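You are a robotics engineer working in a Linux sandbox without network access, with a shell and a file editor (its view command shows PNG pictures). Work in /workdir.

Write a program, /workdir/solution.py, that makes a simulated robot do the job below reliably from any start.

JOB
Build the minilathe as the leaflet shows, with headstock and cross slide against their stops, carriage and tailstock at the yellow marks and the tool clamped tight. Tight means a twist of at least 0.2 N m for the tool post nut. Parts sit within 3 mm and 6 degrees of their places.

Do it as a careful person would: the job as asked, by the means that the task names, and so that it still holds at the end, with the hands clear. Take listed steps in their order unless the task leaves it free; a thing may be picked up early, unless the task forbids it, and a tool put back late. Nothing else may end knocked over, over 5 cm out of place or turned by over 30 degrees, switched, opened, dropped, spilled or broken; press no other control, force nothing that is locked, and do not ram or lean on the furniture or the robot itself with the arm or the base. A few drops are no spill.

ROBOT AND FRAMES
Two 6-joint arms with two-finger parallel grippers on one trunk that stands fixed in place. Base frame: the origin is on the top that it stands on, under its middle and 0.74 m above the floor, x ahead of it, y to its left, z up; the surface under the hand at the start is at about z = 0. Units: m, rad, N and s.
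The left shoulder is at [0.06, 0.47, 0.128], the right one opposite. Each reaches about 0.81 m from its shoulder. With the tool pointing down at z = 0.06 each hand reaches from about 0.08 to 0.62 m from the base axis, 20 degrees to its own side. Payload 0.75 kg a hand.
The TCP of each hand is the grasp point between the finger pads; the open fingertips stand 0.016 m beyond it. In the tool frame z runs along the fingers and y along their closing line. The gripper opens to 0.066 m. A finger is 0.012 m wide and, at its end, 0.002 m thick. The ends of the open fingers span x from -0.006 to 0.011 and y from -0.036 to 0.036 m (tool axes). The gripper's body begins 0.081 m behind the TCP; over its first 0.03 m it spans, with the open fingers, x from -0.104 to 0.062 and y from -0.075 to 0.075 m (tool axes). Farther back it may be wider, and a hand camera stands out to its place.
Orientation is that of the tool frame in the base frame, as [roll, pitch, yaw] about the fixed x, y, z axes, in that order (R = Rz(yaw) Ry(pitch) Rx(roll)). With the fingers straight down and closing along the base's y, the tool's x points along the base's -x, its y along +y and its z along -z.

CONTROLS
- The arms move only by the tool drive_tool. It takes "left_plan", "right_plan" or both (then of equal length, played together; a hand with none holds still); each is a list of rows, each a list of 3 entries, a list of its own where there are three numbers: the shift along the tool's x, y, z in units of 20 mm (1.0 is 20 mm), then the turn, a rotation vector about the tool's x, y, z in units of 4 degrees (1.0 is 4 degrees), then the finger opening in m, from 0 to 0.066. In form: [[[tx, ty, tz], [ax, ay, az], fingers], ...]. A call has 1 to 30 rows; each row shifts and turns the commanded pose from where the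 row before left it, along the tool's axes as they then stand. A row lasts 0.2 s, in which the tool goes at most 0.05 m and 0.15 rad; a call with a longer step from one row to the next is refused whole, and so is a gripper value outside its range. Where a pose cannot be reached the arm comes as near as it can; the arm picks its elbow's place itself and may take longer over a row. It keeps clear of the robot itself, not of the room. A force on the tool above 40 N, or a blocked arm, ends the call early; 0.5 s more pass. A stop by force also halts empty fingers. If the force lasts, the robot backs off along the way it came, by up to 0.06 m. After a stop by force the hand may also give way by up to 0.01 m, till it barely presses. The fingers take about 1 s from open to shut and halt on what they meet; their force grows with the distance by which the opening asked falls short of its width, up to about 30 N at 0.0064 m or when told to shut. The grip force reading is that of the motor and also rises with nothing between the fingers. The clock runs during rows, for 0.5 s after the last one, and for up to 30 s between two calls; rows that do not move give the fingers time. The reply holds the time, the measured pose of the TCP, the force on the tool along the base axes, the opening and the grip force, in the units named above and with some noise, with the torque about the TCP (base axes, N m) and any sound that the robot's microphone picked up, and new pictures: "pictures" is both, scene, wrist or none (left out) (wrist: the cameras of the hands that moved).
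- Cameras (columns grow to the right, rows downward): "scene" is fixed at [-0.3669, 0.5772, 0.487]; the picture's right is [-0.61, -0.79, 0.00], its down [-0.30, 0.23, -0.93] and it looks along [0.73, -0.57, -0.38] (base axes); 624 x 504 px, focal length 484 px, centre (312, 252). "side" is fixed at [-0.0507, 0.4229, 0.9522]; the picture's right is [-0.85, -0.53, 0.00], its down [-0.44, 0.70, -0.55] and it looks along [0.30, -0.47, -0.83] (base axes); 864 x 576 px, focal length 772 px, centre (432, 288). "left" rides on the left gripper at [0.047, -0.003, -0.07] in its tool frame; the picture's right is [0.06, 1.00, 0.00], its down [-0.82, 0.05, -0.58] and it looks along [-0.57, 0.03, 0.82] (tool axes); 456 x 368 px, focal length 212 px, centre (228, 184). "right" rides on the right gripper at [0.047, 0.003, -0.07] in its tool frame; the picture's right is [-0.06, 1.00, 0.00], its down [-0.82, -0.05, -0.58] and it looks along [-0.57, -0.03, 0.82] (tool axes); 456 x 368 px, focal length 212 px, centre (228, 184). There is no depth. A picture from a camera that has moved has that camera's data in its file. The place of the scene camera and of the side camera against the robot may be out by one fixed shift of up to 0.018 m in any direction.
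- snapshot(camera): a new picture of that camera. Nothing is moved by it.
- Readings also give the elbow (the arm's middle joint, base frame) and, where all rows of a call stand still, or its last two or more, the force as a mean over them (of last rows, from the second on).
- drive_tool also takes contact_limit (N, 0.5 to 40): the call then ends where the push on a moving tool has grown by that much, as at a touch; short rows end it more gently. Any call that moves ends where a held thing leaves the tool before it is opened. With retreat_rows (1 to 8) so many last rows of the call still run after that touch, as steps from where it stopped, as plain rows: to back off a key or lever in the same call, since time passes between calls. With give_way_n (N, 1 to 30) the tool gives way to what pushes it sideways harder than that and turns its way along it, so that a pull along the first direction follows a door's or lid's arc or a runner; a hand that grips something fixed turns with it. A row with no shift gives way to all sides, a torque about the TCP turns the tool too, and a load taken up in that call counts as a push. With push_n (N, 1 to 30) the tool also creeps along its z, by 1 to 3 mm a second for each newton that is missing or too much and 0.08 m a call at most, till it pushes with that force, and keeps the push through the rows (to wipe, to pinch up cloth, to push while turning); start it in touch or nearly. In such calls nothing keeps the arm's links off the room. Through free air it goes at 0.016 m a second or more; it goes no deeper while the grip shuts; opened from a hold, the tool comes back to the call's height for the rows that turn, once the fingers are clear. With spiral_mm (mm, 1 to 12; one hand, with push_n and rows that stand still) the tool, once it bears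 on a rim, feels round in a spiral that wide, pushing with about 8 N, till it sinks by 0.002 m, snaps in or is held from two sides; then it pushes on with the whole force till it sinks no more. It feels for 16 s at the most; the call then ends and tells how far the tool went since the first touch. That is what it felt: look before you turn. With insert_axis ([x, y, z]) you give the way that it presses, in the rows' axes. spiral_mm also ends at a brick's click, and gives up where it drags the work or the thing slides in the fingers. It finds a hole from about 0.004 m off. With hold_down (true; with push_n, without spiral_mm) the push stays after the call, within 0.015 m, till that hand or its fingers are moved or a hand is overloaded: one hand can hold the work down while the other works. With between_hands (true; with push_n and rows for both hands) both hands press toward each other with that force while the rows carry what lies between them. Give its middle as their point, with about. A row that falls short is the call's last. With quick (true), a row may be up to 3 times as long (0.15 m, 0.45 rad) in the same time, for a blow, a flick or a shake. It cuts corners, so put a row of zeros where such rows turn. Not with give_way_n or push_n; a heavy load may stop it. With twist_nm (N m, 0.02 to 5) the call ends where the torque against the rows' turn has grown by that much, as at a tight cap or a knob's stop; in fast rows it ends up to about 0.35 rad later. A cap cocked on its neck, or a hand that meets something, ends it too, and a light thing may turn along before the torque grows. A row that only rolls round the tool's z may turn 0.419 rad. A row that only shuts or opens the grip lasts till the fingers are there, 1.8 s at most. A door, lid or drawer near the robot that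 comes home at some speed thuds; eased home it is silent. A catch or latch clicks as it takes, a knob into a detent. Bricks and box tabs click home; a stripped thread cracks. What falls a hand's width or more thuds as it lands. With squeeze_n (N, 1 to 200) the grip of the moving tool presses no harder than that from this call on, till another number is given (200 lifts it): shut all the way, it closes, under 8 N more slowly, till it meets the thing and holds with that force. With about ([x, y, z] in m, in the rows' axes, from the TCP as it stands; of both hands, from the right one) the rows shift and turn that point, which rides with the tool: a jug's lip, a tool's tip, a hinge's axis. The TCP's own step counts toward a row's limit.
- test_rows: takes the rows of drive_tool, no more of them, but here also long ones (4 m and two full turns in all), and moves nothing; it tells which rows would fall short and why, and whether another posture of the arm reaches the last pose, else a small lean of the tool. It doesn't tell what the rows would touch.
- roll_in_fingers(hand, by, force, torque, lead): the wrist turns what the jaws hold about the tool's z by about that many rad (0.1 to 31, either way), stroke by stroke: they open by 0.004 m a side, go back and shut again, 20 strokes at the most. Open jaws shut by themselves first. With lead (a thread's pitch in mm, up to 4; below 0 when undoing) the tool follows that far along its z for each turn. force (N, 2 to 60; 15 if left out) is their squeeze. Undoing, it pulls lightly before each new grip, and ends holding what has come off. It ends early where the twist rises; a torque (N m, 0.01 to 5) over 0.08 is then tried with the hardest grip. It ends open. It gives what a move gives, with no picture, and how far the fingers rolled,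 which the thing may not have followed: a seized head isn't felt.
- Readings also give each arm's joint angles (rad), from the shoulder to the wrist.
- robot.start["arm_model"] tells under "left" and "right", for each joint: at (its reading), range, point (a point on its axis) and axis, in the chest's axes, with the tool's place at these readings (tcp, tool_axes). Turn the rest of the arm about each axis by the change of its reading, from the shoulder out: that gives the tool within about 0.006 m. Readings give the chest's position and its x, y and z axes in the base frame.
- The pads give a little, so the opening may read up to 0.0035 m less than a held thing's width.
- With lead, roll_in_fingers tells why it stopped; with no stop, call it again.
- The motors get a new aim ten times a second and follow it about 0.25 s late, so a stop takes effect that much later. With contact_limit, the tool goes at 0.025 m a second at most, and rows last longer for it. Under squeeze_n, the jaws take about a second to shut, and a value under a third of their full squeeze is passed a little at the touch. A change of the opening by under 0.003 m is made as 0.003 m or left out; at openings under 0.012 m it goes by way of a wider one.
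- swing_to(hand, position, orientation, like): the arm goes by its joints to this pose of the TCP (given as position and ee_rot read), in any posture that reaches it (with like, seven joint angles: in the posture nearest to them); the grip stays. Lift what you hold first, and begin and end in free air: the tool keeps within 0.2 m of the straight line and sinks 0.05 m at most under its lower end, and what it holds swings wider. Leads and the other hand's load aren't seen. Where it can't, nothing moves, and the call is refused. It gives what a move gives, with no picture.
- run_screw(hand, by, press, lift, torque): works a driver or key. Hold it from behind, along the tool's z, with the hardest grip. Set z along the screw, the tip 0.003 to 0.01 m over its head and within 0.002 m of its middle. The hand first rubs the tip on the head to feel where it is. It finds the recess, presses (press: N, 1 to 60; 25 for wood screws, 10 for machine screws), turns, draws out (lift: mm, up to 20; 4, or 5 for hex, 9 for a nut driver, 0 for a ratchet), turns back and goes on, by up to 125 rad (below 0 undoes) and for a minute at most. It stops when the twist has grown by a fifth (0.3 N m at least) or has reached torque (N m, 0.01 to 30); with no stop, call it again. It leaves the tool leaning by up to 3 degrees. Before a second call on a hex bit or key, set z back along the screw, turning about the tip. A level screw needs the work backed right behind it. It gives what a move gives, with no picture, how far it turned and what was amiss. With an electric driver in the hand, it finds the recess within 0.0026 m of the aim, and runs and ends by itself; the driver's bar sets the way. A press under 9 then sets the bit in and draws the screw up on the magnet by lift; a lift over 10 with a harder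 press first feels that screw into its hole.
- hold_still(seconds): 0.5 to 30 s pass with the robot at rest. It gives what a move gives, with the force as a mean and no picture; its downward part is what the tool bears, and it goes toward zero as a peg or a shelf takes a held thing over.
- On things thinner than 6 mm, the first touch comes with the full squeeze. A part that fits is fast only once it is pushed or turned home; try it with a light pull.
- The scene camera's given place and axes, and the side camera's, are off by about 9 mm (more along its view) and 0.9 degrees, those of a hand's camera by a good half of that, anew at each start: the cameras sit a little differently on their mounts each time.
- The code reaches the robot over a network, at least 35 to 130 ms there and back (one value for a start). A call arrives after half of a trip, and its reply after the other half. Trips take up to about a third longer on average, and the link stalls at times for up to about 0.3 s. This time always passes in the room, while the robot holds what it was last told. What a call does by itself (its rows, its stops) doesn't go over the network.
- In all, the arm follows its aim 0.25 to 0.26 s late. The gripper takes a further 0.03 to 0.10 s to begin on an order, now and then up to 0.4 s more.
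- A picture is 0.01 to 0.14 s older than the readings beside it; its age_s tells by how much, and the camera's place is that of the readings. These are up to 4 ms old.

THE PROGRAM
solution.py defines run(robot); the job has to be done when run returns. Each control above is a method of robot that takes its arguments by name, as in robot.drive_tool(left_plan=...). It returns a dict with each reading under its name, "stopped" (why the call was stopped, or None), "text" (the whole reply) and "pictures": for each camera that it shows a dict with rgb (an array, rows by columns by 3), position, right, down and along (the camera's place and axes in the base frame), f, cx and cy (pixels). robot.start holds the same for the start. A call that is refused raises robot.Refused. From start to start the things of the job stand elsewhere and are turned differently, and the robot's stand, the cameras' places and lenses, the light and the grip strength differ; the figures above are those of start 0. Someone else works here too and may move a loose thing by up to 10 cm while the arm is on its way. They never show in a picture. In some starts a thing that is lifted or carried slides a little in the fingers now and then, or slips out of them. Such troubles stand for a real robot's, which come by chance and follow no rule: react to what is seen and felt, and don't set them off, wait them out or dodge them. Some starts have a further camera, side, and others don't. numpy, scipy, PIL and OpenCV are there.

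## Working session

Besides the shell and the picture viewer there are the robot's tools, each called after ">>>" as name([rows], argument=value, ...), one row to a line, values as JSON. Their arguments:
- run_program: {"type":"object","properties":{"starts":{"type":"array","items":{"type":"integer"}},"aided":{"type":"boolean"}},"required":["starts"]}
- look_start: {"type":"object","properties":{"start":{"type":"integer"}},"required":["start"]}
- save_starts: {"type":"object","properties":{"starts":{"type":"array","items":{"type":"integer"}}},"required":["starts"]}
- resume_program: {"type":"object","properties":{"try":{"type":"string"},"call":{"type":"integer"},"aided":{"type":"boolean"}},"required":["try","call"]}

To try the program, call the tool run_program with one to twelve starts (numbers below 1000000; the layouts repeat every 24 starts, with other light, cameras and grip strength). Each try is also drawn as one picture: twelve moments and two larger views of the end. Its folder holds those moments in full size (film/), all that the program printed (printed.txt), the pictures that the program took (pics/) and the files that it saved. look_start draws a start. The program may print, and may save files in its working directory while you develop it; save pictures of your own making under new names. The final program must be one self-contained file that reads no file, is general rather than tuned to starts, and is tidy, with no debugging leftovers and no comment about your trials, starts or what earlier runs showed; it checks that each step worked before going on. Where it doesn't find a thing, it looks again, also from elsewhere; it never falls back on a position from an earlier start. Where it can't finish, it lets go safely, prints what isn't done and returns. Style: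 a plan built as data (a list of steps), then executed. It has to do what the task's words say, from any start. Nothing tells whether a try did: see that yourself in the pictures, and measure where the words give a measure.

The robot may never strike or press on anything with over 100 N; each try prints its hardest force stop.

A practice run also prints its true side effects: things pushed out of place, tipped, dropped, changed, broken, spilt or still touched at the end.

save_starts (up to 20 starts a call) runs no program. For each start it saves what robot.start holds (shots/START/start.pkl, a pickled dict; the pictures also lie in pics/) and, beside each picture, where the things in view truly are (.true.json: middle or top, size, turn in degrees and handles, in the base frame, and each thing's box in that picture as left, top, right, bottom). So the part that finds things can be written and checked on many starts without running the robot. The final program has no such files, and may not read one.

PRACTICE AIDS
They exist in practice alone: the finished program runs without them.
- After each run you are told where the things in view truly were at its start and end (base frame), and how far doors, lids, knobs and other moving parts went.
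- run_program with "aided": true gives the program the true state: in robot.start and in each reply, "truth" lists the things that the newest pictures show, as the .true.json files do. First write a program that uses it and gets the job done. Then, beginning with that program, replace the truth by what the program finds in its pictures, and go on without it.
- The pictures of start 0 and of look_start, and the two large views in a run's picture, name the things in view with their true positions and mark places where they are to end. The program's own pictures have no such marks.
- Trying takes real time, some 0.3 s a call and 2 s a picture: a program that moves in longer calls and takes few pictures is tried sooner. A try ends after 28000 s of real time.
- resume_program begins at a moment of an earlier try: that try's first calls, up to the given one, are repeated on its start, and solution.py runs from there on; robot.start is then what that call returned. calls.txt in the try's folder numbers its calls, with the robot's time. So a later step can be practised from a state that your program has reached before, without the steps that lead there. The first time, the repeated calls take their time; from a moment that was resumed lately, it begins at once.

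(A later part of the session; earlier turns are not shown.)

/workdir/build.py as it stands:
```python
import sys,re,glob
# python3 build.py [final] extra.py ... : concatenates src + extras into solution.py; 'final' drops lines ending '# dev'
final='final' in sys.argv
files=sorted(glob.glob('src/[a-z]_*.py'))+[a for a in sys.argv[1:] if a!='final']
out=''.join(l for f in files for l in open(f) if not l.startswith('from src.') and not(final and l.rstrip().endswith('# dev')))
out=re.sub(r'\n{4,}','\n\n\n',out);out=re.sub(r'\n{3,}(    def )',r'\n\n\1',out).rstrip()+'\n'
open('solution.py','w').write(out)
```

```bash
cd /workdir && python3 lint.py | tail -30; cat devrun.py; wc -l src/*; ls old
```

```text
attr? sift.detectAndCompute 804
attr? matcher.knnMatch 810
attr? cKDTree(places[hit]).query 926
attr? self.slots[arm].stop 1259
attr? rig.__dict__ 2882
attr? self.slots[arm].stop 1259
attr? robot.start 1890
attr? self.robot.Refused 1916
attr? self.robot.Refused 1998
attr? robot.start 2937
attr? robot.start 1891
attr? self.robot.drive_tool 1915
attr? self.robot.swing_to 1999
attr? self.__dict__ 2860
attr? o.__name__ 2866
attr? o.__name__ 2866
attr? cKDTree(b).query 1154
attr? robot.start 2935
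attr? best.queryIdx 813
attr? best.trainIdx 813
attr? __import__('traceback').print_exc 2809
attr? __import__('traceback').print_exc 2830
attr? key.pt 806
unused field
unused glob
unused os
unused _note
unused _may
unused def persistent_id
unused def persistent_load

import glob, traceback, os
REAL_LIMIT=3500; EXPLORE_ONLY=False
_note=Rig.note
def _checkpoint(self,step):
    state={k:v for k,v in self.__dict__.items() if k not in('robot','log','parts','corrections','deadline','skipped')}
    state['parts']={PLAN.index(s):p for s,p in self.parts.items()}
    class P(pickle.Pickler):
        def persistent_id(self,o):
            if isinstance(o,Shape):
                return next((k for k,v in SHAPES.items() if v is o),None) or {id(ROOM):'ROOM',id(TRUNK):'TRUNK',id(ARM_FOOT):'ARM_FOOT'}[id(o)]
            if isinstance(o,type) and o.__name__ in('Arm','Thing','World','HandPicture','Grip'): return 'class '+o.__name__
    try:
        with open(f'ck{self.calls}.pkl','wb') as f: P(f).dump(state)
    except Exception as e: print('checkpoint failed',e)
    self.note('STEP',step.part)
    _save(self)
def _save(self):
    with open('log.pkl','ab') as f:
        for n,e in enumerate(self.log):
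            if e: pickle.dump(dict(e,n=n,white={a.name:getattr(a,'white',None) for a in self.arms}),f); self.log[n]=None
Builder.checkpoint=_checkpoint
def load_checkpoint(rig,f):
    class U(pickle.Unpickler):
        def persistent_load(self,k): return SHAPES[k] if k in SHAPES else globals()[k.replace('class ','')]
    state=U(open(f,'rb')).load()
    state['parts']={PLAN[i]:p for i,p in state['parts'].items()}
    rig.__dict__.update(state)
TRUE={'bed':'lathe bed','motor':'motor unit','slide':'cross slide','post':'tool post','ring':'clamp ring','stop':'end stop','tool':'turning tool','centre':'tail centre','guard':'gear guard','gear':'spindle gear','chuck':'lathe chuck','wheel':'handwheel','nut':'tool post nut'}
def _keep(self,seen):
    for t in seen:
        same=[o for o in self.truth if o['name']==t['name']]
        if t['name']=='handwheel':
            same=[o for o in same if not any(o is n for n in seen)] if len(same)>1 else []
        if same:
            o=min(same,key=lambda o:norm(np.subtract(o['centre'],t['centre']))); self.truth=[x for x in self.truth if x is not o]
        self.truth=self.truth+[t]
Rig.keep_truth=_keep
def verdict(self):
    bed=[t for t in self.truth if t['name']=='lathe bed']
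    if not bed: return 'no truth'
    T=shift(*np.array(bed[0]['centre'][:2])*1000)@turn(Z,bed[0]['yaw']); out=[]
    for step,onto,built in rehearsal(T):
        S=onto.T@step.seat; c=apply(S,SHAPES[step.part].centre)
        t=min((t for t in self.truth if t['name']==TRUE.get(step.part,step.part)),key=lambda t:norm(np.array(t['centre'])*1000-c),default=None)
        if t is None: out.append(step.part+':?'); continue
        e=(np.array(t['centre'])*1000-c)@T[:3,:3]; yaw=(t['yaw']-bed[0]['yaw']+180)%360-180
        bad=not SHAPES[step.part].round and ((abs(yaw)>3 and not(step.part=='stop' and abs(yaw)>176)) or t['tilt']>2)
        if norm(e)>1.7 or bad: out.append(f"{step.part}:{e.round(1)}"+(f" y{yaw:.0f} t{t['tilt']}" if bad else ''))
    return ' '.join(out) or 'all within 1.7'
SETBACKS=SETBACKS+(TypeError,AttributeError,NameError); TRIES=14
Builder.skipped=()
_is_open,_may=Builder.is_open,Builder.may_go_on
Builder.is_open=lambda self,step: step not in self.skipped and _is_open(self,step)
Builder.may_go_on=lambda self,step: step in self.parts and step not in self.skipped and all(self.is_mounted(s) or s in self.skipped for s in PLAN[:PLAN.index(step)])
def build_on(rig):
    for _ in range(4):
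        rig.build()
        step=rig.next_step()
        if not step: return
        rig.note('SKIP',step.part); rig.skipped+=(step,)
        for s in PLAN:
            if any(o.part==s.onto and not rig.is_mounted(o) for o in rig.skipped) and s not in rig.skipped: rig.skipped+=(s,)
def run(robot):
    import sys
    out=sys.stdout; sys.stdout=sys.stderr=open('notes.txt','w',buffering=1)
    try: run_(robot)
    finally:
        sys.stdout=out; print(open('notes.txt').read().splitlines()[-4][:100])
def run_(robot):
    rig=Builder(robot)
    import signal, resource
    def _alarm(*a): raise OutOfTime('alarm')
    try: signal.signal(signal.SIGALRM,_alarm); signal.alarm(REAL_LIMIT)
    except ValueError: print('no alarm')
    _send=Rig.send; t0=time.time()
    def send(self,*a,**k):
        if time.time()-t0>REAL_LIMIT: raise OutOfTime('real time')
        return _send(self,*a,**k)
    Rig.send=send
    pickle.dump({k:v for k,v in robot.start.items() if k!='pictures'},open('start.pkl','wb'))
    try:
        if robot.start['time']>1: load_checkpoint(rig,open('/workdir/resume.txt').read().strip())
        else: rig.explore()
        if EXPLORE_ONLY: rig.checkpoint(PLAN[0]); return rig.note('rss',resource.getrusage(0).ru_maxrss//1024,'cpu',time.process_time(),'real',time.time()-t0)
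        if not rig.parts: rig.prepare()
        build_on(rig)
    except Exception: traceback.print_exc()
    try: rig.finish()
    except Exception: traceback.print_exc()
    rig.note('LEFT',[s.part for s in PLAN if not rig.is_done(s)])
    rig.note(rig.report(PLAN))
    rig.note('TRUTH',verdict(rig))
    _save(rig)
    rig.note('cpu',round(time.process_time()),'rss',resource.getrusage(0).ru_maxrss//1024,'real',round(time.time()-t0))
   232 src/a_geo.py
   153 src/b_parts.py
   207 src/c_vis.py
   147 src/d_arm.py
   125 src/e_calib.py
   346 src/f_find.py
   130 src/g_world.py
   367 src/h_plan.py
   181 src/i_steps.py
   307 src/j_rig.py
   353 src/k_build.py
   343 src/l_job.py
  2891 total
src1
src10
src11
src4
src5
src7
src8
src9
```

```bash
cd /workdir && sed -i 's/^REAL_LIMIT=3500/REAL_LIMIT=4700/' devrun.py && cp -r src old/src12 && python3 build.py devrun.py && python3 -c "import solution" && grep -n "TIME_LIMIT" solution.py | head
```

```text
1892:TIME_LIMIT, TIME_TO_LET_GO = 5000, 400
1909:        self.picture, self.support, self.stirred, self.deadline = None, {}, [], robot.start["time"] + TIME_LIMIT
```

>>> run_program(starts=[1008,1009,1010,1011,1014,1016,1017,1020,1024,1026,1027,1029])

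```text
start 1008: the program ran to its end; ended at 1693 s after 677 calls; force stops 0; side effects: none; picture: runs/033_start1008/film.png
truly, at the start (base frame, m): lathe bed middle [0.332, -0.104, 0.026], turned -90.0 degrees; headstock middle [0.367, -0.346, 0.05], turned 64.0 degrees; spindle gear middle [0.271, 0.255, 0.033], turned -86.0 degrees; motor unit middle [0.431, 0.109, 0.032], turned -88.0 degrees; gear guard middle [0.384, 0.25, 0.078], turned -93.0 degrees; lathe chuck middle [0.31, 0.191, 0.035], turned -100.0 degrees; carriage middle [0.223, -0.362, 0.029], turned -155.0 degrees; cross slide middle [0.146, 0.173, 0.028], turned -95.0 degrees; tool post middle [0.162, -0.07, 0.006], turned 40.0 degrees; turning tool middle [0.473, -0.154, 0.023], turned -91.0 degrees; clamp ring middle [0.48, -0.065, 0.016], turned -146.0 degrees; tailstock middle [0.42, -0.492, 0.046], turned -89.0 degrees; tail centre middle [0.349, -0.477, 0.028], turned 91.0 degrees; end stop middle [0.321, -0.572, 0.021], turned -117.0 degrees; handwheel middle [0.233, 0.197, 0.029], turned -93.0 degrees; handwheel middle [0.259, -0.445, 0.029], turned -94.0 degrees
truly, at the end (base frame, m): lathe bed middle [0.332, -0.104, 0.026], turned -90.0 degrees; headstock middle [0.332, -0.005, 0.071], turned -91.0 degrees; spindle gear middle [0.332, 0.027, 0.082], turned 128.0 degrees; motor unit middle [0.332, 0.002, 0.12], turned -90.0 degrees; gear guard middle [0.332, 0.031, 0.075], turned -90.0 degrees; lathe chuck middle [0.332, -0.046, 0.081], turned 0.0 degrees; carriage middle [0.332, -0.109, 0.049], turned -91.0 degrees; cross slide middle [0.311, -0.109, 0.074], turned -91.0 degrees; tool post middle [0.307, -0.109, 0.076], turned -91.0 degrees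; turning tool middle [0.306, -0.1, 0.078], turned -91.0 degrees; clamp ring middle [0.306, -0.109, 0.086], turned -125.0 degrees; tailstock middle [0.332, -0.206, 0.066], turned -90.0 degrees; tail centre middle [0.332, -0.18, 0.082], turned 1.0 degrees; end stop middle [0.332, -0.248, 0.031], turned 90.0 degrees; handwheel middle [0.26, -0.108, 0.065], turned -91.0 degrees; handwheel middle [0.332, -0.229, 0.082], turned 0.0 degrees
  1693 c677 p450 LEFT []

start 1009: the program ran to its end; ended at 1826 s after 715 calls; force stops 0; side effects: none; picture: runs/033_start1009/film.png
truly, at the start (base frame, m): lathe bed middle [0.332, -0.104, 0.026], turned -90.0 degrees; headstock middle [0.429, -0.351, 0.038], turned 85.0 degrees; spindle gear middle [0.297, 0.249, 0.033], turned -92.0 degrees; motor unit middle [0.467, 0.05, 0.02], turned 115.0 degrees; gear guard middle [0.41, 0.251, 0.078], turned -90.0 degrees; lathe chuck middle [0.339, 0.188, 0.035], turned -91.0 degrees; carriage middle [0.288, -0.371, 0.029], turned -15.0 degrees; cross slide middle [0.288, 0.128, 0.038], turned -90.0 degrees; tool post middle [0.147, 0.026, 0.006], turned -46.0 degrees; turning tool middle [0.456, -0.133, 0.023], turned -95.0 degrees; clamp ring middle [0.248, -0.167, 0.004], turned 146.0 degrees; tailstock middle [0.512, -0.509, 0.034], turned -167.0 degrees; tail centre middle [0.315, -0.474, 0.028], turned 105.0 degrees; end stop middle [0.323, -0.612, 0.021], turned -158.0 degrees; handwheel middle [0.262, 0.19, 0.029], turned -90.0 degrees; handwheel middle [0.219, -0.464, 0.029], turned -75.0 degrees
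truly, at the end (base frame, m): lathe bed middle [0.332, -0.104, 0.026], turned -90.0 degrees; headstock middle [0.332, -0.005, 0.071], turned -91.0 degrees; spindle gear middle [0.332, 0.027, 0.082], turned 178.0 degrees; motor unit middle [0.332, 0.003, 0.12], turned -91.0 degrees; gear guard middle [0.332, 0.031, 0.075], turned -90.0 degrees; lathe chuck middle [0.332, -0.045, 0.081], turned 53.0 degrees; carriage middle [0.332, -0.111, 0.049], turned -92.0 degrees; cross slide middle [0.31, -0.11, 0.074], turned -92.0 degrees; tool post middle [0.306, -0.11, 0.076], turned -92.0 degrees; turning tool middle [0.306, -0.1, 0.078], turned -92.0 degrees; clamp ring middle [0.306, -0.11, 0.086], turned -163.0 degrees; tailstock middle [0.332, -0.209, 0.066], turned -90.0 degrees; tail centre middle [0.332, -0.18, 0.082], turned 10.0 degrees; end stop middle [0.332, -0.248, 0.031], turned -91.0 degrees; handwheel middle [0.26, -0.108, 0.065], turned -92.0 degrees; handwheel middle [0.332, -0.231, 0.082], turned 111.0 degrees
  1826 c715 p474 LEFT []

start 1010: the program ran to its end; ended at 1775 s after 652 calls; force stops 0; side effects: none; picture: runs/033_start1010/film.png
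truly, at the start (base frame, m): lathe bed middle [0.332, -0.104, 0.026], turned -90.0 degrees; headstock middle [0.423, -0.477, 0.05], turned -50.0 degrees; spindle gear middle [0.291, 0.243, 0.033], turned -89.0 degrees; motor unit middle [0.414, 0.165, 0.032], turned 36.0 degrees; gear guard middle [0.404, 0.239, 0.078], turned -94.0 degrees; lathe chuck middle [0.329, 0.179, 0.035], turned -98.0 degrees; carriage middle [0.233, -0.345, 0.022], turned 88.0 degrees; cross slide middle [0.274, 0.123, 0.038], turned -94.0 degrees; tool post middle [0.166, -0.204, 0.006], turned 161.0 degrees; turning tool middle [0.463, -0.177, 0.023], turned -87.0 degrees; clamp ring middle [0.243, -0.139, 0.004], turned 149.0 degrees; tailstock middle [0.332, -0.599, 0.034], turned 141.0 degrees; tail centre middle [0.352, -0.511, 0.028], turned 89.0 degrees; end stop middle [0.193, -0.546, 0.021], turned 12.0 degrees; handwheel middle [0.253, 0.186, 0.029], turned -94.0 degrees; handwheel middle [0.262, -0.476, 0.029], turned -98.0 degrees
truly, at the end (base frame, m): lathe bed middle [0.332, -0.104, 0.026], turned -90.0 degrees; headstock middle [0.332, -0.005, 0.071], turned -90.0 degrees; spindle gear middle [0.332, 0.028, 0.082], turned 180.0 degrees; motor unit middle [0.332, 0.003, 0.12], turned -89.0 degrees; gear guard middle [0.333, 0.032, 0.075], turned -90.0 degrees; lathe chuck middle [0.332, -0.045, 0.082], turned 0.0 degrees; carriage middle [0.332, -0.11, 0.049], turned -92.0 degrees; cross slide middle [0.31, -0.109, 0.074], turned -92.0 degrees; tool post middle [0.306, -0.109, 0.076], turned -94.0 degrees; turning tool middle [0.305, -0.099, 0.078], turned -94.0 degrees; clamp ring middle [0.306, -0.109, 0.086], turned 4.0 degrees; tailstock middle [0.332,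 -0.207, 0.066], turned -90.0 degrees; tail centre middle [0.332, -0.18, 0.082], turned 166.0 degrees; end stop middle [0.333, -0.248, 0.031], turned -90.0 degrees; handwheel middle [0.26, -0.107, 0.065], turned -93.0 degrees; handwheel middle [0.332, -0.23, 0.082], turned 31.0 degrees
  1774 c652 p423 LEFT []

start 1011: the program ran to its end; ended at 2174 s after 784 calls; force stops 1, the hardest at 40 N; side effects: none; picture: runs/033_start1011/film.png
truly, at the start (base frame, m): lathe bed middle [0.332, -0.154, 0.026], turned -90.0 degrees; headstock middle [0.465, -0.46, 0.038], turned 3.0 degrees; spindle gear middle [0.254, 0.21, 0.033], turned -89.0 degrees; motor unit middle [0.444, 0.128, 0.028], turned 38.0 degrees; gear guard middle [0.367, 0.213, 0.078], turned -89.0 degrees; lathe chuck middle [0.297, 0.149, 0.035], turned -92.0 degrees; carriage middle [0.333, -0.48, 0.029], turned 2.0 degrees; cross slide middle [0.193, 0.043, 0.038], turned 2.0 degrees; tool post middle [0.445, 0.011, 0.006], turned 139.0 degrees; turning tool middle [0.474, -0.175, 0.023], turned -93.0 degrees; clamp ring middle [0.233, -0.063, 0.004], turned -4.0 degrees; tailstock middle [0.54, -0.572, 0.03], turned 173.0 degrees; tail centre middle [0.355, -0.568, 0.028], turned 106.0 degrees; end stop middle [0.417, -0.638, 0.013], turned -74.0 degrees; handwheel middle [0.22, 0.15, 0.029], turned -89.0 degrees; handwheel middle [0.259, -0.561, 0.029], turned -80.0 degrees
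truly, at the end (base frame, m): lathe bed middle [0.332, -0.154, 0.026], turned -90.0 degrees; headstock middle [0.332, -0.055, 0.071], turned -90.0 degrees; spindle gear middle [0.332, -0.021, 0.082], turned 117.0 degrees; motor unit middle [0.332, -0.047, 0.12], turned -90.0 degrees; gear guard middle [0.332, -0.018, 0.075], turned -90.0 degrees; lathe chuck middle [0.332, -0.095, 0.081], turned 126.0 degrees; carriage middle [0.332, -0.161, 0.049], turned -91.0 degrees; cross slide middle [0.31, -0.161, 0.074], turned -92.0 degrees; tool post middle [0.306, -0.16, 0.076], turned -92.0 degrees; turning tool middle [0.304, -0.151, 0.078], turned -92.0 degrees; clamp ring middle [0.306, -0.161, 0.086], turned 57.0 degrees; tailstock middle [0.333, -0.258, 0.066], turned -90.0 degrees; tail centre middle [0.332, -0.231, 0.082], turned 173.0 degrees; end stop middle [0.332, -0.297, 0.031], turned -90.0 degrees; handwheel middle [0.26, -0.159, 0.065], turned -92.0 degrees; handwheel middle [0.333, -0.28, 0.082], turned 122.0 degrees
  2174 c784 p533 LEFT []

start 1014: the program ran to its end; ended at 2254 s after 882 calls; force stops 2, the hardest at 40 N; side effects: none; picture: runs/033_start1014/film.png
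truly, at the start (base frame, m): lathe bed middle [0.229, -0.166, 0.026], turned 73.0 degrees; headstock middle [0.431, -0.425, 0.038], turned -87.0 degrees; spindle gear middle [0.22, 0.241, 0.033], turned -80.0 degrees; motor unit middle [0.385, 0.157, 0.032], turned -93.0 degrees; gear guard middle [0.333, 0.245, 0.078], turned -89.0 degrees; lathe chuck middle [0.263, 0.18, 0.035], turned -96.0 degrees; carriage middle [0.249, -0.402, 0.029], turned -90.0 degrees; cross slide middle [0.228, 0.054, 0.026], turned -103.0 degrees; tool post middle [0.356, -0.021, 0.006], turned 7.0 degrees; turning tool middle [0.428, -0.096, 0.023], turned -91.0 degrees; clamp ring middle [0.446, -0.28, 0.004], turned -48.0 degrees; tailstock middle [0.452, -0.561, 0.034], turned -97.0 degrees; tail centre middle [0.3, -0.499, 0.028], turned 90.0 degrees; end stop middle [0.348, -0.594, 0.021], turned -108.0 degrees; handwheel middle [0.186, 0.181, 0.029], turned -89.0 degrees; handwheel middle [0.209, -0.466, 0.029], turned -91.0 degrees
truly, at the end (base frame, m): lathe bed middle [0.229, -0.166, 0.026], turned 73.0 degrees; headstock middle [0.2, -0.26, 0.071], turned 73.0 degrees; spindle gear middle [0.191, -0.291, 0.082], turned -17.0 degrees; motor unit middle [0.199, -0.268, 0.12], turned 73.0 degrees; gear guard middle [0.19, -0.295, 0.075], turned 73.0 degrees; lathe chuck middle [0.216, -0.213, 0.058], turned -90.0 degrees; carriage middle [0.231, -0.16, 0.049], turned 72.0 degrees; cross slide middle [0.251, -0.166, 0.074], turned 72.0 degrees; tool post middle [0.256, -0.167, 0.076], turned 72.0 degrees; turning tool middle [0.254, -0.177, 0.078], turned 72.0 degrees; clamp ring middle [0.256, -0.168, 0.086], turned -13.0 degrees; tailstock middle [0.258, -0.067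, 0.066], turned 73.0 degrees; tail centre middle [0.251, -0.093, 0.082], turned -19.0 degrees; end stop middle [0.271, -0.028, 0.031], turned -106.0 degrees; handwheel middle [0.265, -0.045, 0.082], turned 163.0 degrees; handwheel middle [0.3, -0.181, 0.065], turned 72.0 degrees
  2250 c881 p569 LEFT ['chuck']

start 1016: the program ran to its end; ended at 1612 s after 646 calls; force stops 0; side effects: none; picture: runs/033_start1016/film.png
truly, at the start (base frame, m): lathe bed middle [0.201, -0.153, 0.026], turned -123.0 degrees; headstock middle [0.379, -0.496, 0.05], turned -92.0 degrees; spindle gear middle [0.247, 0.2, 0.033], turned -90.0 degrees; motor unit middle [0.47, 0.094, 0.02], turned 21.0 degrees; gear guard middle [0.36, 0.202, 0.078], turned -90.0 degrees; lathe chuck middle [0.289, 0.138, 0.035], turned -92.0 degrees; carriage middle [0.293, -0.427, 0.029], turned 158.0 degrees; cross slide middle [0.132, 0.081, 0.026], turned 9.0 degrees; tool post middle [0.417, -0.311, 0.018], turned 20.0 degrees; turning tool middle [0.412, -0.216, 0.023], turned -93.0 degrees; clamp ring middle [0.479, -0.466, 0.004], turned -102.0 degrees; tailstock middle [0.356, -0.643, 0.034], turned -48.0 degrees; tail centre middle [0.299, -0.534, 0.028], turned 90.0 degrees; end stop middle [0.19, -0.574, 0.033], turned -173.0 degrees; handwheel middle [0.212, 0.14, 0.029], turned -90.0 degrees; handwheel middle [0.208, -0.501, 0.029], turned -98.0 degrees
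truly, at the end (base frame, m): lathe bed middle [0.201, -0.153, 0.026], turned -123.0 degrees; headstock middle [0.255, -0.07, 0.071], turned -122.0 degrees; spindle gear middle [0.272, -0.042, 0.082], turned 148.0 degrees; motor unit middle [0.259, -0.063, 0.12], turned -122.0 degrees; gear guard middle [0.274, -0.038, 0.075], turned -123.0 degrees; lathe chuck middle [0.233, -0.104, 0.082], turned 148.0 degrees; carriage middle [0.198, -0.158, 0.049], turned -124.0 degrees; cross slide middle [0.18, -0.146, 0.074], turned -124.0 degrees; tool post middle [0.177, -0.144, 0.076], turned -124.0 degrees; turning tool middle [0.181, -0.135, 0.078], turned -123.0 degrees; clamp ring middle [0.177, -0.144, 0.086], turned 93.0 degrees; tailstock middle [0.146, -0.24, 0.066], turned -121.0 degrees; tail centre middle [0.159, -0.217, 0.082], turned -31.0 degrees; end stop middle [0.123, -0.274, 0.031], turned -123.0 degrees; handwheel middle [0.138, -0.118, 0.065], turned -124.0 degrees; handwheel middle [0.134, -0.26, 0.082], turned -31.0 degrees
  1612 c646 p419 LEFT []

start 1017: the program ran to its end; ended at 1335 s after 563 calls; force stops 0; side effects: none; picture: runs/033_start1017/film.png
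truly, at the start (base frame, m): lathe bed middle [0.332, -0.104, 0.026], turned -90.0 degrees; headstock middle [0.454, -0.461, 0.038], turned -13.0 degrees; spindle gear middle [0.287, 0.257, 0.033], turned -83.0 degrees; motor unit middle [0.475, 0.146, 0.027], turned 150.0 degrees; gear guard middle [0.4, 0.26, 0.078], turned -89.0 degrees; lathe chuck middle [0.33, 0.196, 0.035], turned -95.0 degrees; carriage middle [0.316, -0.398, 0.029], turned -152.0 degrees; cross slide middle [0.185, 0.116, 0.026], turned 164.0 degrees; tool post middle [0.223, -0.242, 0.006], turned 16.0 degrees; turning tool middle [0.448, -0.085, 0.023], turned -90.0 degrees; clamp ring middle [0.351, -0.297, 0.004], turned 80.0 degrees; tailstock middle [0.426, -0.596, 0.023], turned -67.0 degrees; tail centre middle [0.296, -0.492, 0.028], turned 85.0 degrees; end stop middle [0.267, -0.601, 0.021], turned 125.0 degrees; handwheel middle [0.253, 0.198, 0.029], turned -89.0 degrees; handwheel middle [0.209, -0.451, 0.029], turned -95.0 degrees
truly, at the end (base frame, m): lathe bed middle [0.332, -0.104, 0.026], turned -90.0 degrees; headstock middle [0.332, -0.005, 0.071], turned -90.0 degrees; spindle gear middle [0.332, 0.028, 0.082], turned 180.0 degrees; motor unit middle [0.332, 0.003, 0.12], turned -91.0 degrees; gear guard middle [0.332, 0.032, 0.075], turned -90.0 degrees; lathe chuck middle [0.332, -0.045, 0.082], turned 0.0 degrees; carriage middle [0.332, -0.11, 0.049], turned -92.0 degrees; cross slide middle [0.31, -0.109, 0.074], turned -92.0 degrees; tool post middle [0.306, -0.108, 0.076], turned -93.0 degrees; turning tool middle [0.305, -0.098, 0.078], turned -93.0 degrees; clamp ring middle [0.306, -0.108, 0.086], turned 100.0 degrees; tailstock middle [0.426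, -0.596, 0.023], turned -67.0 degrees; tail centre middle [0.296, -0.492, 0.028], turned 86.0 degrees; end stop middle [0.332, -0.248, 0.031], turned -90.0 degrees; handwheel middle [0.26, -0.107, 0.065], turned -92.0 degrees; handwheel middle [0.209, -0.451, 0.029], turned -94.0 degrees
  1335 c563 p359 LEFT ['tailstock', 'centre', 'wheel']

start 1020: the program ran to its end; ended at 1608 s after 651 calls; force stops 0; side effects: none; picture: runs/033_start1020/film.png
truly, at the start (base frame, m): lathe bed middle [0.282, -0.054, 0.026], turned -90.0 degrees; headstock middle [0.345, -0.328, 0.05], turned -48.0 degrees; spindle gear middle [0.247, 0.299, 0.033], turned -85.0 degrees; motor unit middle [0.437, 0.143, 0.026], turned 155.0 degrees; gear guard middle [0.36, 0.301, 0.078], turned -90.0 degrees; lathe chuck middle [0.289, 0.238, 0.035], turned -95.0 degrees; carriage middle [0.206, -0.302, 0.029], turned -81.0 degrees; cross slide middle [0.119, 0.184, 0.026], turned 162.0 degrees; tool post middle [0.419, 0.077, 0.006], turned -48.0 degrees; turning tool middle [0.41, -0.052, 0.023], turned -90.0 degrees; clamp ring middle [0.102, -0.079, 0.004], turned -123.0 degrees; tailstock middle [0.392, -0.432, 0.046], turned -93.0 degrees; tail centre middle [0.323, -0.412, 0.028], turned 87.0 degrees; end stop middle [0.206, -0.531, 0.021], turned -25.0 degrees; handwheel middle [0.212, 0.24, 0.029], turned -90.0 degrees; handwheel middle [0.235, -0.373, 0.029], turned -99.0 degrees
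truly, at the end (base frame, m): lathe bed middle [0.282, -0.054, 0.026], turned -90.0 degrees; headstock middle [0.282, 0.045, 0.071], turned -90.0 degrees; spindle gear middle [0.282, 0.078, 0.082], turned 0.0 degrees; motor unit middle [0.282, 0.053, 0.12], turned -90.0 degrees; gear guard middle [0.282, 0.081, 0.075], turned -90.0 degrees; lathe chuck middle [0.282, 0.005, 0.081], turned 129.0 degrees; carriage middle [0.282, -0.06, 0.049], turned -91.0 degrees; cross slide middle [0.26, -0.059, 0.074], turned -92.0 degrees; tool post middle [0.256, -0.06, 0.076], turned -93.0 degrees; turning tool middle [0.254, -0.05, 0.078], turned -93.0 degrees; clamp ring middle [0.256, -0.06, 0.086], turned 178.0 degrees; tailstock middle [0.282, -0.158, 0.066], turned -89.0 degrees; tail centre middle [0.282, -0.131, 0.082], turned 2.0 degrees; end stop middle [0.282, -0.198, 0.031], turned 90.0 degrees; handwheel middle [0.21, -0.058, 0.065], turned -92.0 degrees; handwheel middle [0.283, -0.181, 0.082], turned 142.0 degrees
  1608 c651 p430 LEFT []

start 1024: the program ran to its end; ended at 1917 s after 778 calls; force stops 0; side effects: none; picture: runs/033_start1024/film.png
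truly, at the start (base frame, m): lathe bed middle [0.231, -0.151, 0.026], turned -35.0 degrees; headstock middle [0.5, -0.408, 0.038], turned -34.0 degrees; spindle gear middle [0.272, 0.265, 0.033], turned -86.0 degrees; motor unit middle [0.466, 0.137, 0.026], turned 119.0 degrees; gear guard middle [0.385, 0.266, 0.078], turned -90.0 degrees; lathe chuck middle [0.313, 0.203, 0.035], turned -95.0 degrees; carriage middle [0.294, -0.359, 0.029], turned -159.0 degrees; cross slide middle [0.192, 0.08, 0.026], turned 57.0 degrees; tool post middle [0.496, 0.03, 0.006], turned 92.0 degrees; turning tool middle [0.455, -0.086, 0.023], turned -91.0 degrees; clamp ring middle [0.321, 0.018, 0.004], turned -176.0 degrees; tailstock middle [0.377, -0.444, 0.046], turned -5.0 degrees; tail centre middle [0.325, -0.519, 0.028], turned 68.0 degrees; end stop middle [0.267, -0.546, 0.033], turned -8.0 degrees; handwheel middle [0.236, 0.205, 0.029], turned -90.0 degrees; handwheel middle [0.254, -0.454, 0.029], turned -110.0 degrees
truly, at the end (base frame, m): lathe bed middle [0.231, -0.152, 0.026], turned -35.0 degrees; headstock middle [0.15, -0.096, 0.071], turned -35.0 degrees; spindle gear middle [0.123, -0.077, 0.082], turned 55.0 degrees; motor unit middle [0.143, -0.091, 0.12], turned -35.0 degrees; gear guard middle [0.12, -0.075, 0.075], turned -35.0 degrees; lathe chuck middle [0.183, -0.118, 0.081], turned -125.0 degrees; carriage middle [0.236, -0.155, 0.049], turned -36.0 degrees; cross slide middle [0.223, -0.173, 0.074], turned -36.0 degrees; tool post middle [0.221, -0.176, 0.076], turned -37.0 degrees; turning tool middle [0.213, -0.17, 0.078], turned -37.0 degrees; clamp ring middle [0.221, -0.176, 0.086], turned -154.0 degrees; tailstock middle [0.316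, -0.212, 0.066], turned -35.0 degrees; tail centre middle [0.294, -0.197, 0.082], turned 57.0 degrees; end stop middle [0.349, -0.235, 0.031], turned 145.0 degrees; handwheel middle [0.335, -0.225, 0.082], turned 55.0 degrees; handwheel middle [0.193, -0.214, 0.065], turned 143.0 degrees
  1917 c778 p523 LEFT []

start 1026: the program ran to its end; ended at 2129 s after 824 calls; force stops 0; side effects: none; picture: runs/033_start1026/film.png
truly, at the start (base frame, m): lathe bed middle [0.306, -0.041, 0.026], turned 92.0 degrees; headstock middle [0.41, -0.267, 0.038], turned -112.0 degrees; spindle gear middle [0.248, 0.309, 0.033], turned -83.0 degrees; motor unit middle [0.425, 0.137, 0.026], turned 161.0 degrees; gear guard middle [0.361, 0.319, 0.078], turned -86.0 degrees; lathe chuck middle [0.294, 0.251, 0.035], turned -90.0 degrees; carriage middle [0.229, -0.3, 0.029], turned 51.0 degrees; cross slide middle [0.152, 0.121, 0.026], turned 30.0 degrees; tool post middle [0.126, -0.207, 0.006], turned 59.0 degrees; turning tool middle [0.412, -0.026, 0.023], turned -91.0 degrees; clamp ring middle [0.209, -0.169, 0.004], turned -36.0 degrees; tailstock middle [0.487, -0.41, 0.034], turned -60.0 degrees; tail centre middle [0.307, -0.441, 0.028], turned 90.0 degrees; end stop middle [0.256, -0.523, 0.021], turned 18.0 degrees; handwheel middle [0.217, 0.248, 0.029], turned -86.0 degrees; handwheel middle [0.217, -0.407, 0.029], turned -92.0 degrees
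truly, at the end (base frame, m): lathe bed middle [0.306, -0.041, 0.026], turned 92.0 degrees; headstock middle [0.309, -0.14, 0.071], turned 92.0 degrees; spindle gear middle [0.31, -0.172, 0.082], turned -48.0 degrees; motor unit middle [0.31, -0.147, 0.12], turned 92.0 degrees; gear guard middle [0.31, -0.176, 0.075], turned 92.0 degrees; lathe chuck middle [0.308, -0.099, 0.081], turned -81.0 degrees; carriage middle [0.306, -0.036, 0.049], turned 92.0 degrees; cross slide middle [0.327, -0.035, 0.074], turned 92.0 degrees; tool post middle [0.332, -0.035, 0.076], turned 91.0 degrees; turning tool middle [0.334, -0.045, 0.078], turned 90.0 degrees; clamp ring middle [0.331, -0.035, 0.086], turned 103.0 degrees; tailstock middle [0.303, 0.062, 0.066], turned 92.0 degrees; tail centre middle [0.304, 0.035, 0.082], turned 178.0 degrees; end stop middle [0.302, 0.103, 0.031], turned 92.0 degrees; handwheel middle [0.378, -0.033, 0.065], turned 91.0 degrees; handwheel middle [0.303, 0.085, 0.082], turned -86.0 degrees
  2128 c824 p532 LEFT []

start 1027: the program ran to its end; ended at 1889 s after 735 calls; force stops 0; side effects: none; picture: runs/033_start1027/film.png
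truly, at the start (base frame, m): lathe bed middle [0.332, -0.054, 0.026], turned -90.0 degrees; headstock middle [0.342, -0.358, 0.051], turned -108.0 degrees; spindle gear middle [0.317, 0.286, 0.033], turned -90.0 degrees; motor unit middle [0.514, 0.322, 0.02], turned 95.0 degrees; gear guard middle [0.43, 0.288, 0.078], turned -90.0 degrees; lathe chuck middle [0.359, 0.224, 0.035], turned -92.0 degrees; carriage middle [0.249, -0.287, 0.017], turned -2.0 degrees; cross slide middle [0.158, 0.178, 0.026], turned -96.0 degrees; tool post middle [0.232, -0.026, 0.006], turned 8.0 degrees; turning tool middle [0.445, -0.124, 0.023], turned -95.0 degrees; clamp ring middle [0.435, -0.261, 0.016], turned -168.0 degrees; tailstock middle [0.525, -0.391, 0.034], turned 58.0 degrees; tail centre middle [0.306, -0.449, 0.028], turned 88.0 degrees; end stop middle [0.264, -0.413, 0.033], turned 166.0 degrees; handwheel middle [0.282, 0.226, 0.029], turned -90.0 degrees; handwheel middle [0.218, -0.411, 0.029], turned -96.0 degrees
truly, at the end (base frame, m): lathe bed middle [0.332, -0.054, 0.026], turned -90.0 degrees; headstock middle [0.332, 0.045, 0.071], turned -90.0 degrees; spindle gear middle [0.332, 0.078, 0.082], turned 180.0 degrees; motor unit middle [0.333, 0.053, 0.12], turned -90.0 degrees; gear guard middle [0.332, 0.082, 0.075], turned -90.0 degrees; lathe chuck middle [0.333, 0.005, 0.081], turned 137.0 degrees; carriage middle [0.332, -0.059, 0.049], turned -91.0 degrees; cross slide middle [0.311, -0.06, 0.074], turned -91.0 degrees; tool post middle [0.306, -0.06, 0.076], turned -91.0 degrees; turning tool middle [0.305, -0.05, 0.078], turned -91.0 degrees; clamp ring middle [0.307, -0.06, 0.086], turned 170.0 degrees; tailstock middle [0.333, -0.158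, 0.066], turned -90.0 degrees; tail centre middle [0.333, -0.13, 0.082], turned 10.0 degrees; end stop middle [0.332, -0.198, 0.031], turned 90.0 degrees; handwheel middle [0.26, -0.059, 0.065], turned -91.0 degrees; handwheel middle [0.333, -0.181, 0.082], turned 0.0 degrees
  1889 c735 p489 LEFT []

start 1029: the program ran to its end; ended at 1785 s after 696 calls; force stops 0; side effects: none; picture: runs/033_start1029/film.png
truly, at the start (base frame, m): lathe bed middle [0.282, -0.154, 0.026], turned -90.0 degrees; headstock middle [0.317, -0.437, 0.05], turned -177.0 degrees; spindle gear middle [0.284, 0.19, 0.033], turned -75.0 degrees; motor unit middle [0.454, 0.111, 0.032], turned 90.0 degrees; gear guard middle [0.396, 0.204, 0.078], turned -84.0 degrees; lathe chuck middle [0.332, 0.133, 0.035], turned -90.0 degrees; carriage middle [0.201, -0.385, 0.025], turned -160.0 degrees; cross slide middle [0.117, 0.089, 0.026], turned -29.0 degrees; tool post middle [0.145, -0.261, 0.006], turned -92.0 degrees; turning tool middle [0.39, -0.152, 0.023], turned -89.0 degrees; clamp ring middle [0.433, -0.358, 0.004], turned -118.0 degrees; tailstock middle [0.375, -0.645, 0.023], turned 5.0 degrees; tail centre middle [0.301, -0.541, 0.028], turned 90.0 degrees; end stop middle [0.179, -0.636, 0.021], turned -47.0 degrees; handwheel middle [0.256, 0.127, 0.029], turned -84.0 degrees; handwheel middle [0.211, -0.508, 0.029], turned -89.0 degrees
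truly, at the end (base frame, m): lathe bed middle [0.282, -0.154, 0.026], turned -90.0 degrees; headstock middle [0.282, -0.055, 0.071], turned -90.0 degrees; spindle gear middle [0.282, -0.023, 0.082], turned 0.0 degrees; motor unit middle [0.283, -0.048, 0.12], turned -90.0 degrees; gear guard middle [0.282, -0.018, 0.075], turned -90.0 degrees; lathe chuck middle [0.282, -0.096, 0.082], turned 180.0 degrees; carriage middle [0.282, -0.159, 0.049], turned -91.0 degrees; cross slide middle [0.261, -0.159, 0.074], turned -91.0 degrees; tool post middle [0.256, -0.159, 0.076], turned -91.0 degrees; turning tool middle [0.255, -0.149, 0.078], turned -91.0 degrees; clamp ring middle [0.256, -0.16, 0.086], turned 93.0 degrees; tailstock middle [0.283, -0.258, 0.066], turned -89.0 degrees; tail centre middle [0.282, -0.23, 0.082], turned 169.0 degrees; end stop middle [0.282, -0.298, 0.031], turned -90.0 degrees; handwheel middle [0.21, -0.159, 0.065], turned -91.0 degrees; handwheel middle [0.283, -0.28, 0.082], turned -180.0 degrees
  1785 c696 p461 LEFT []
```

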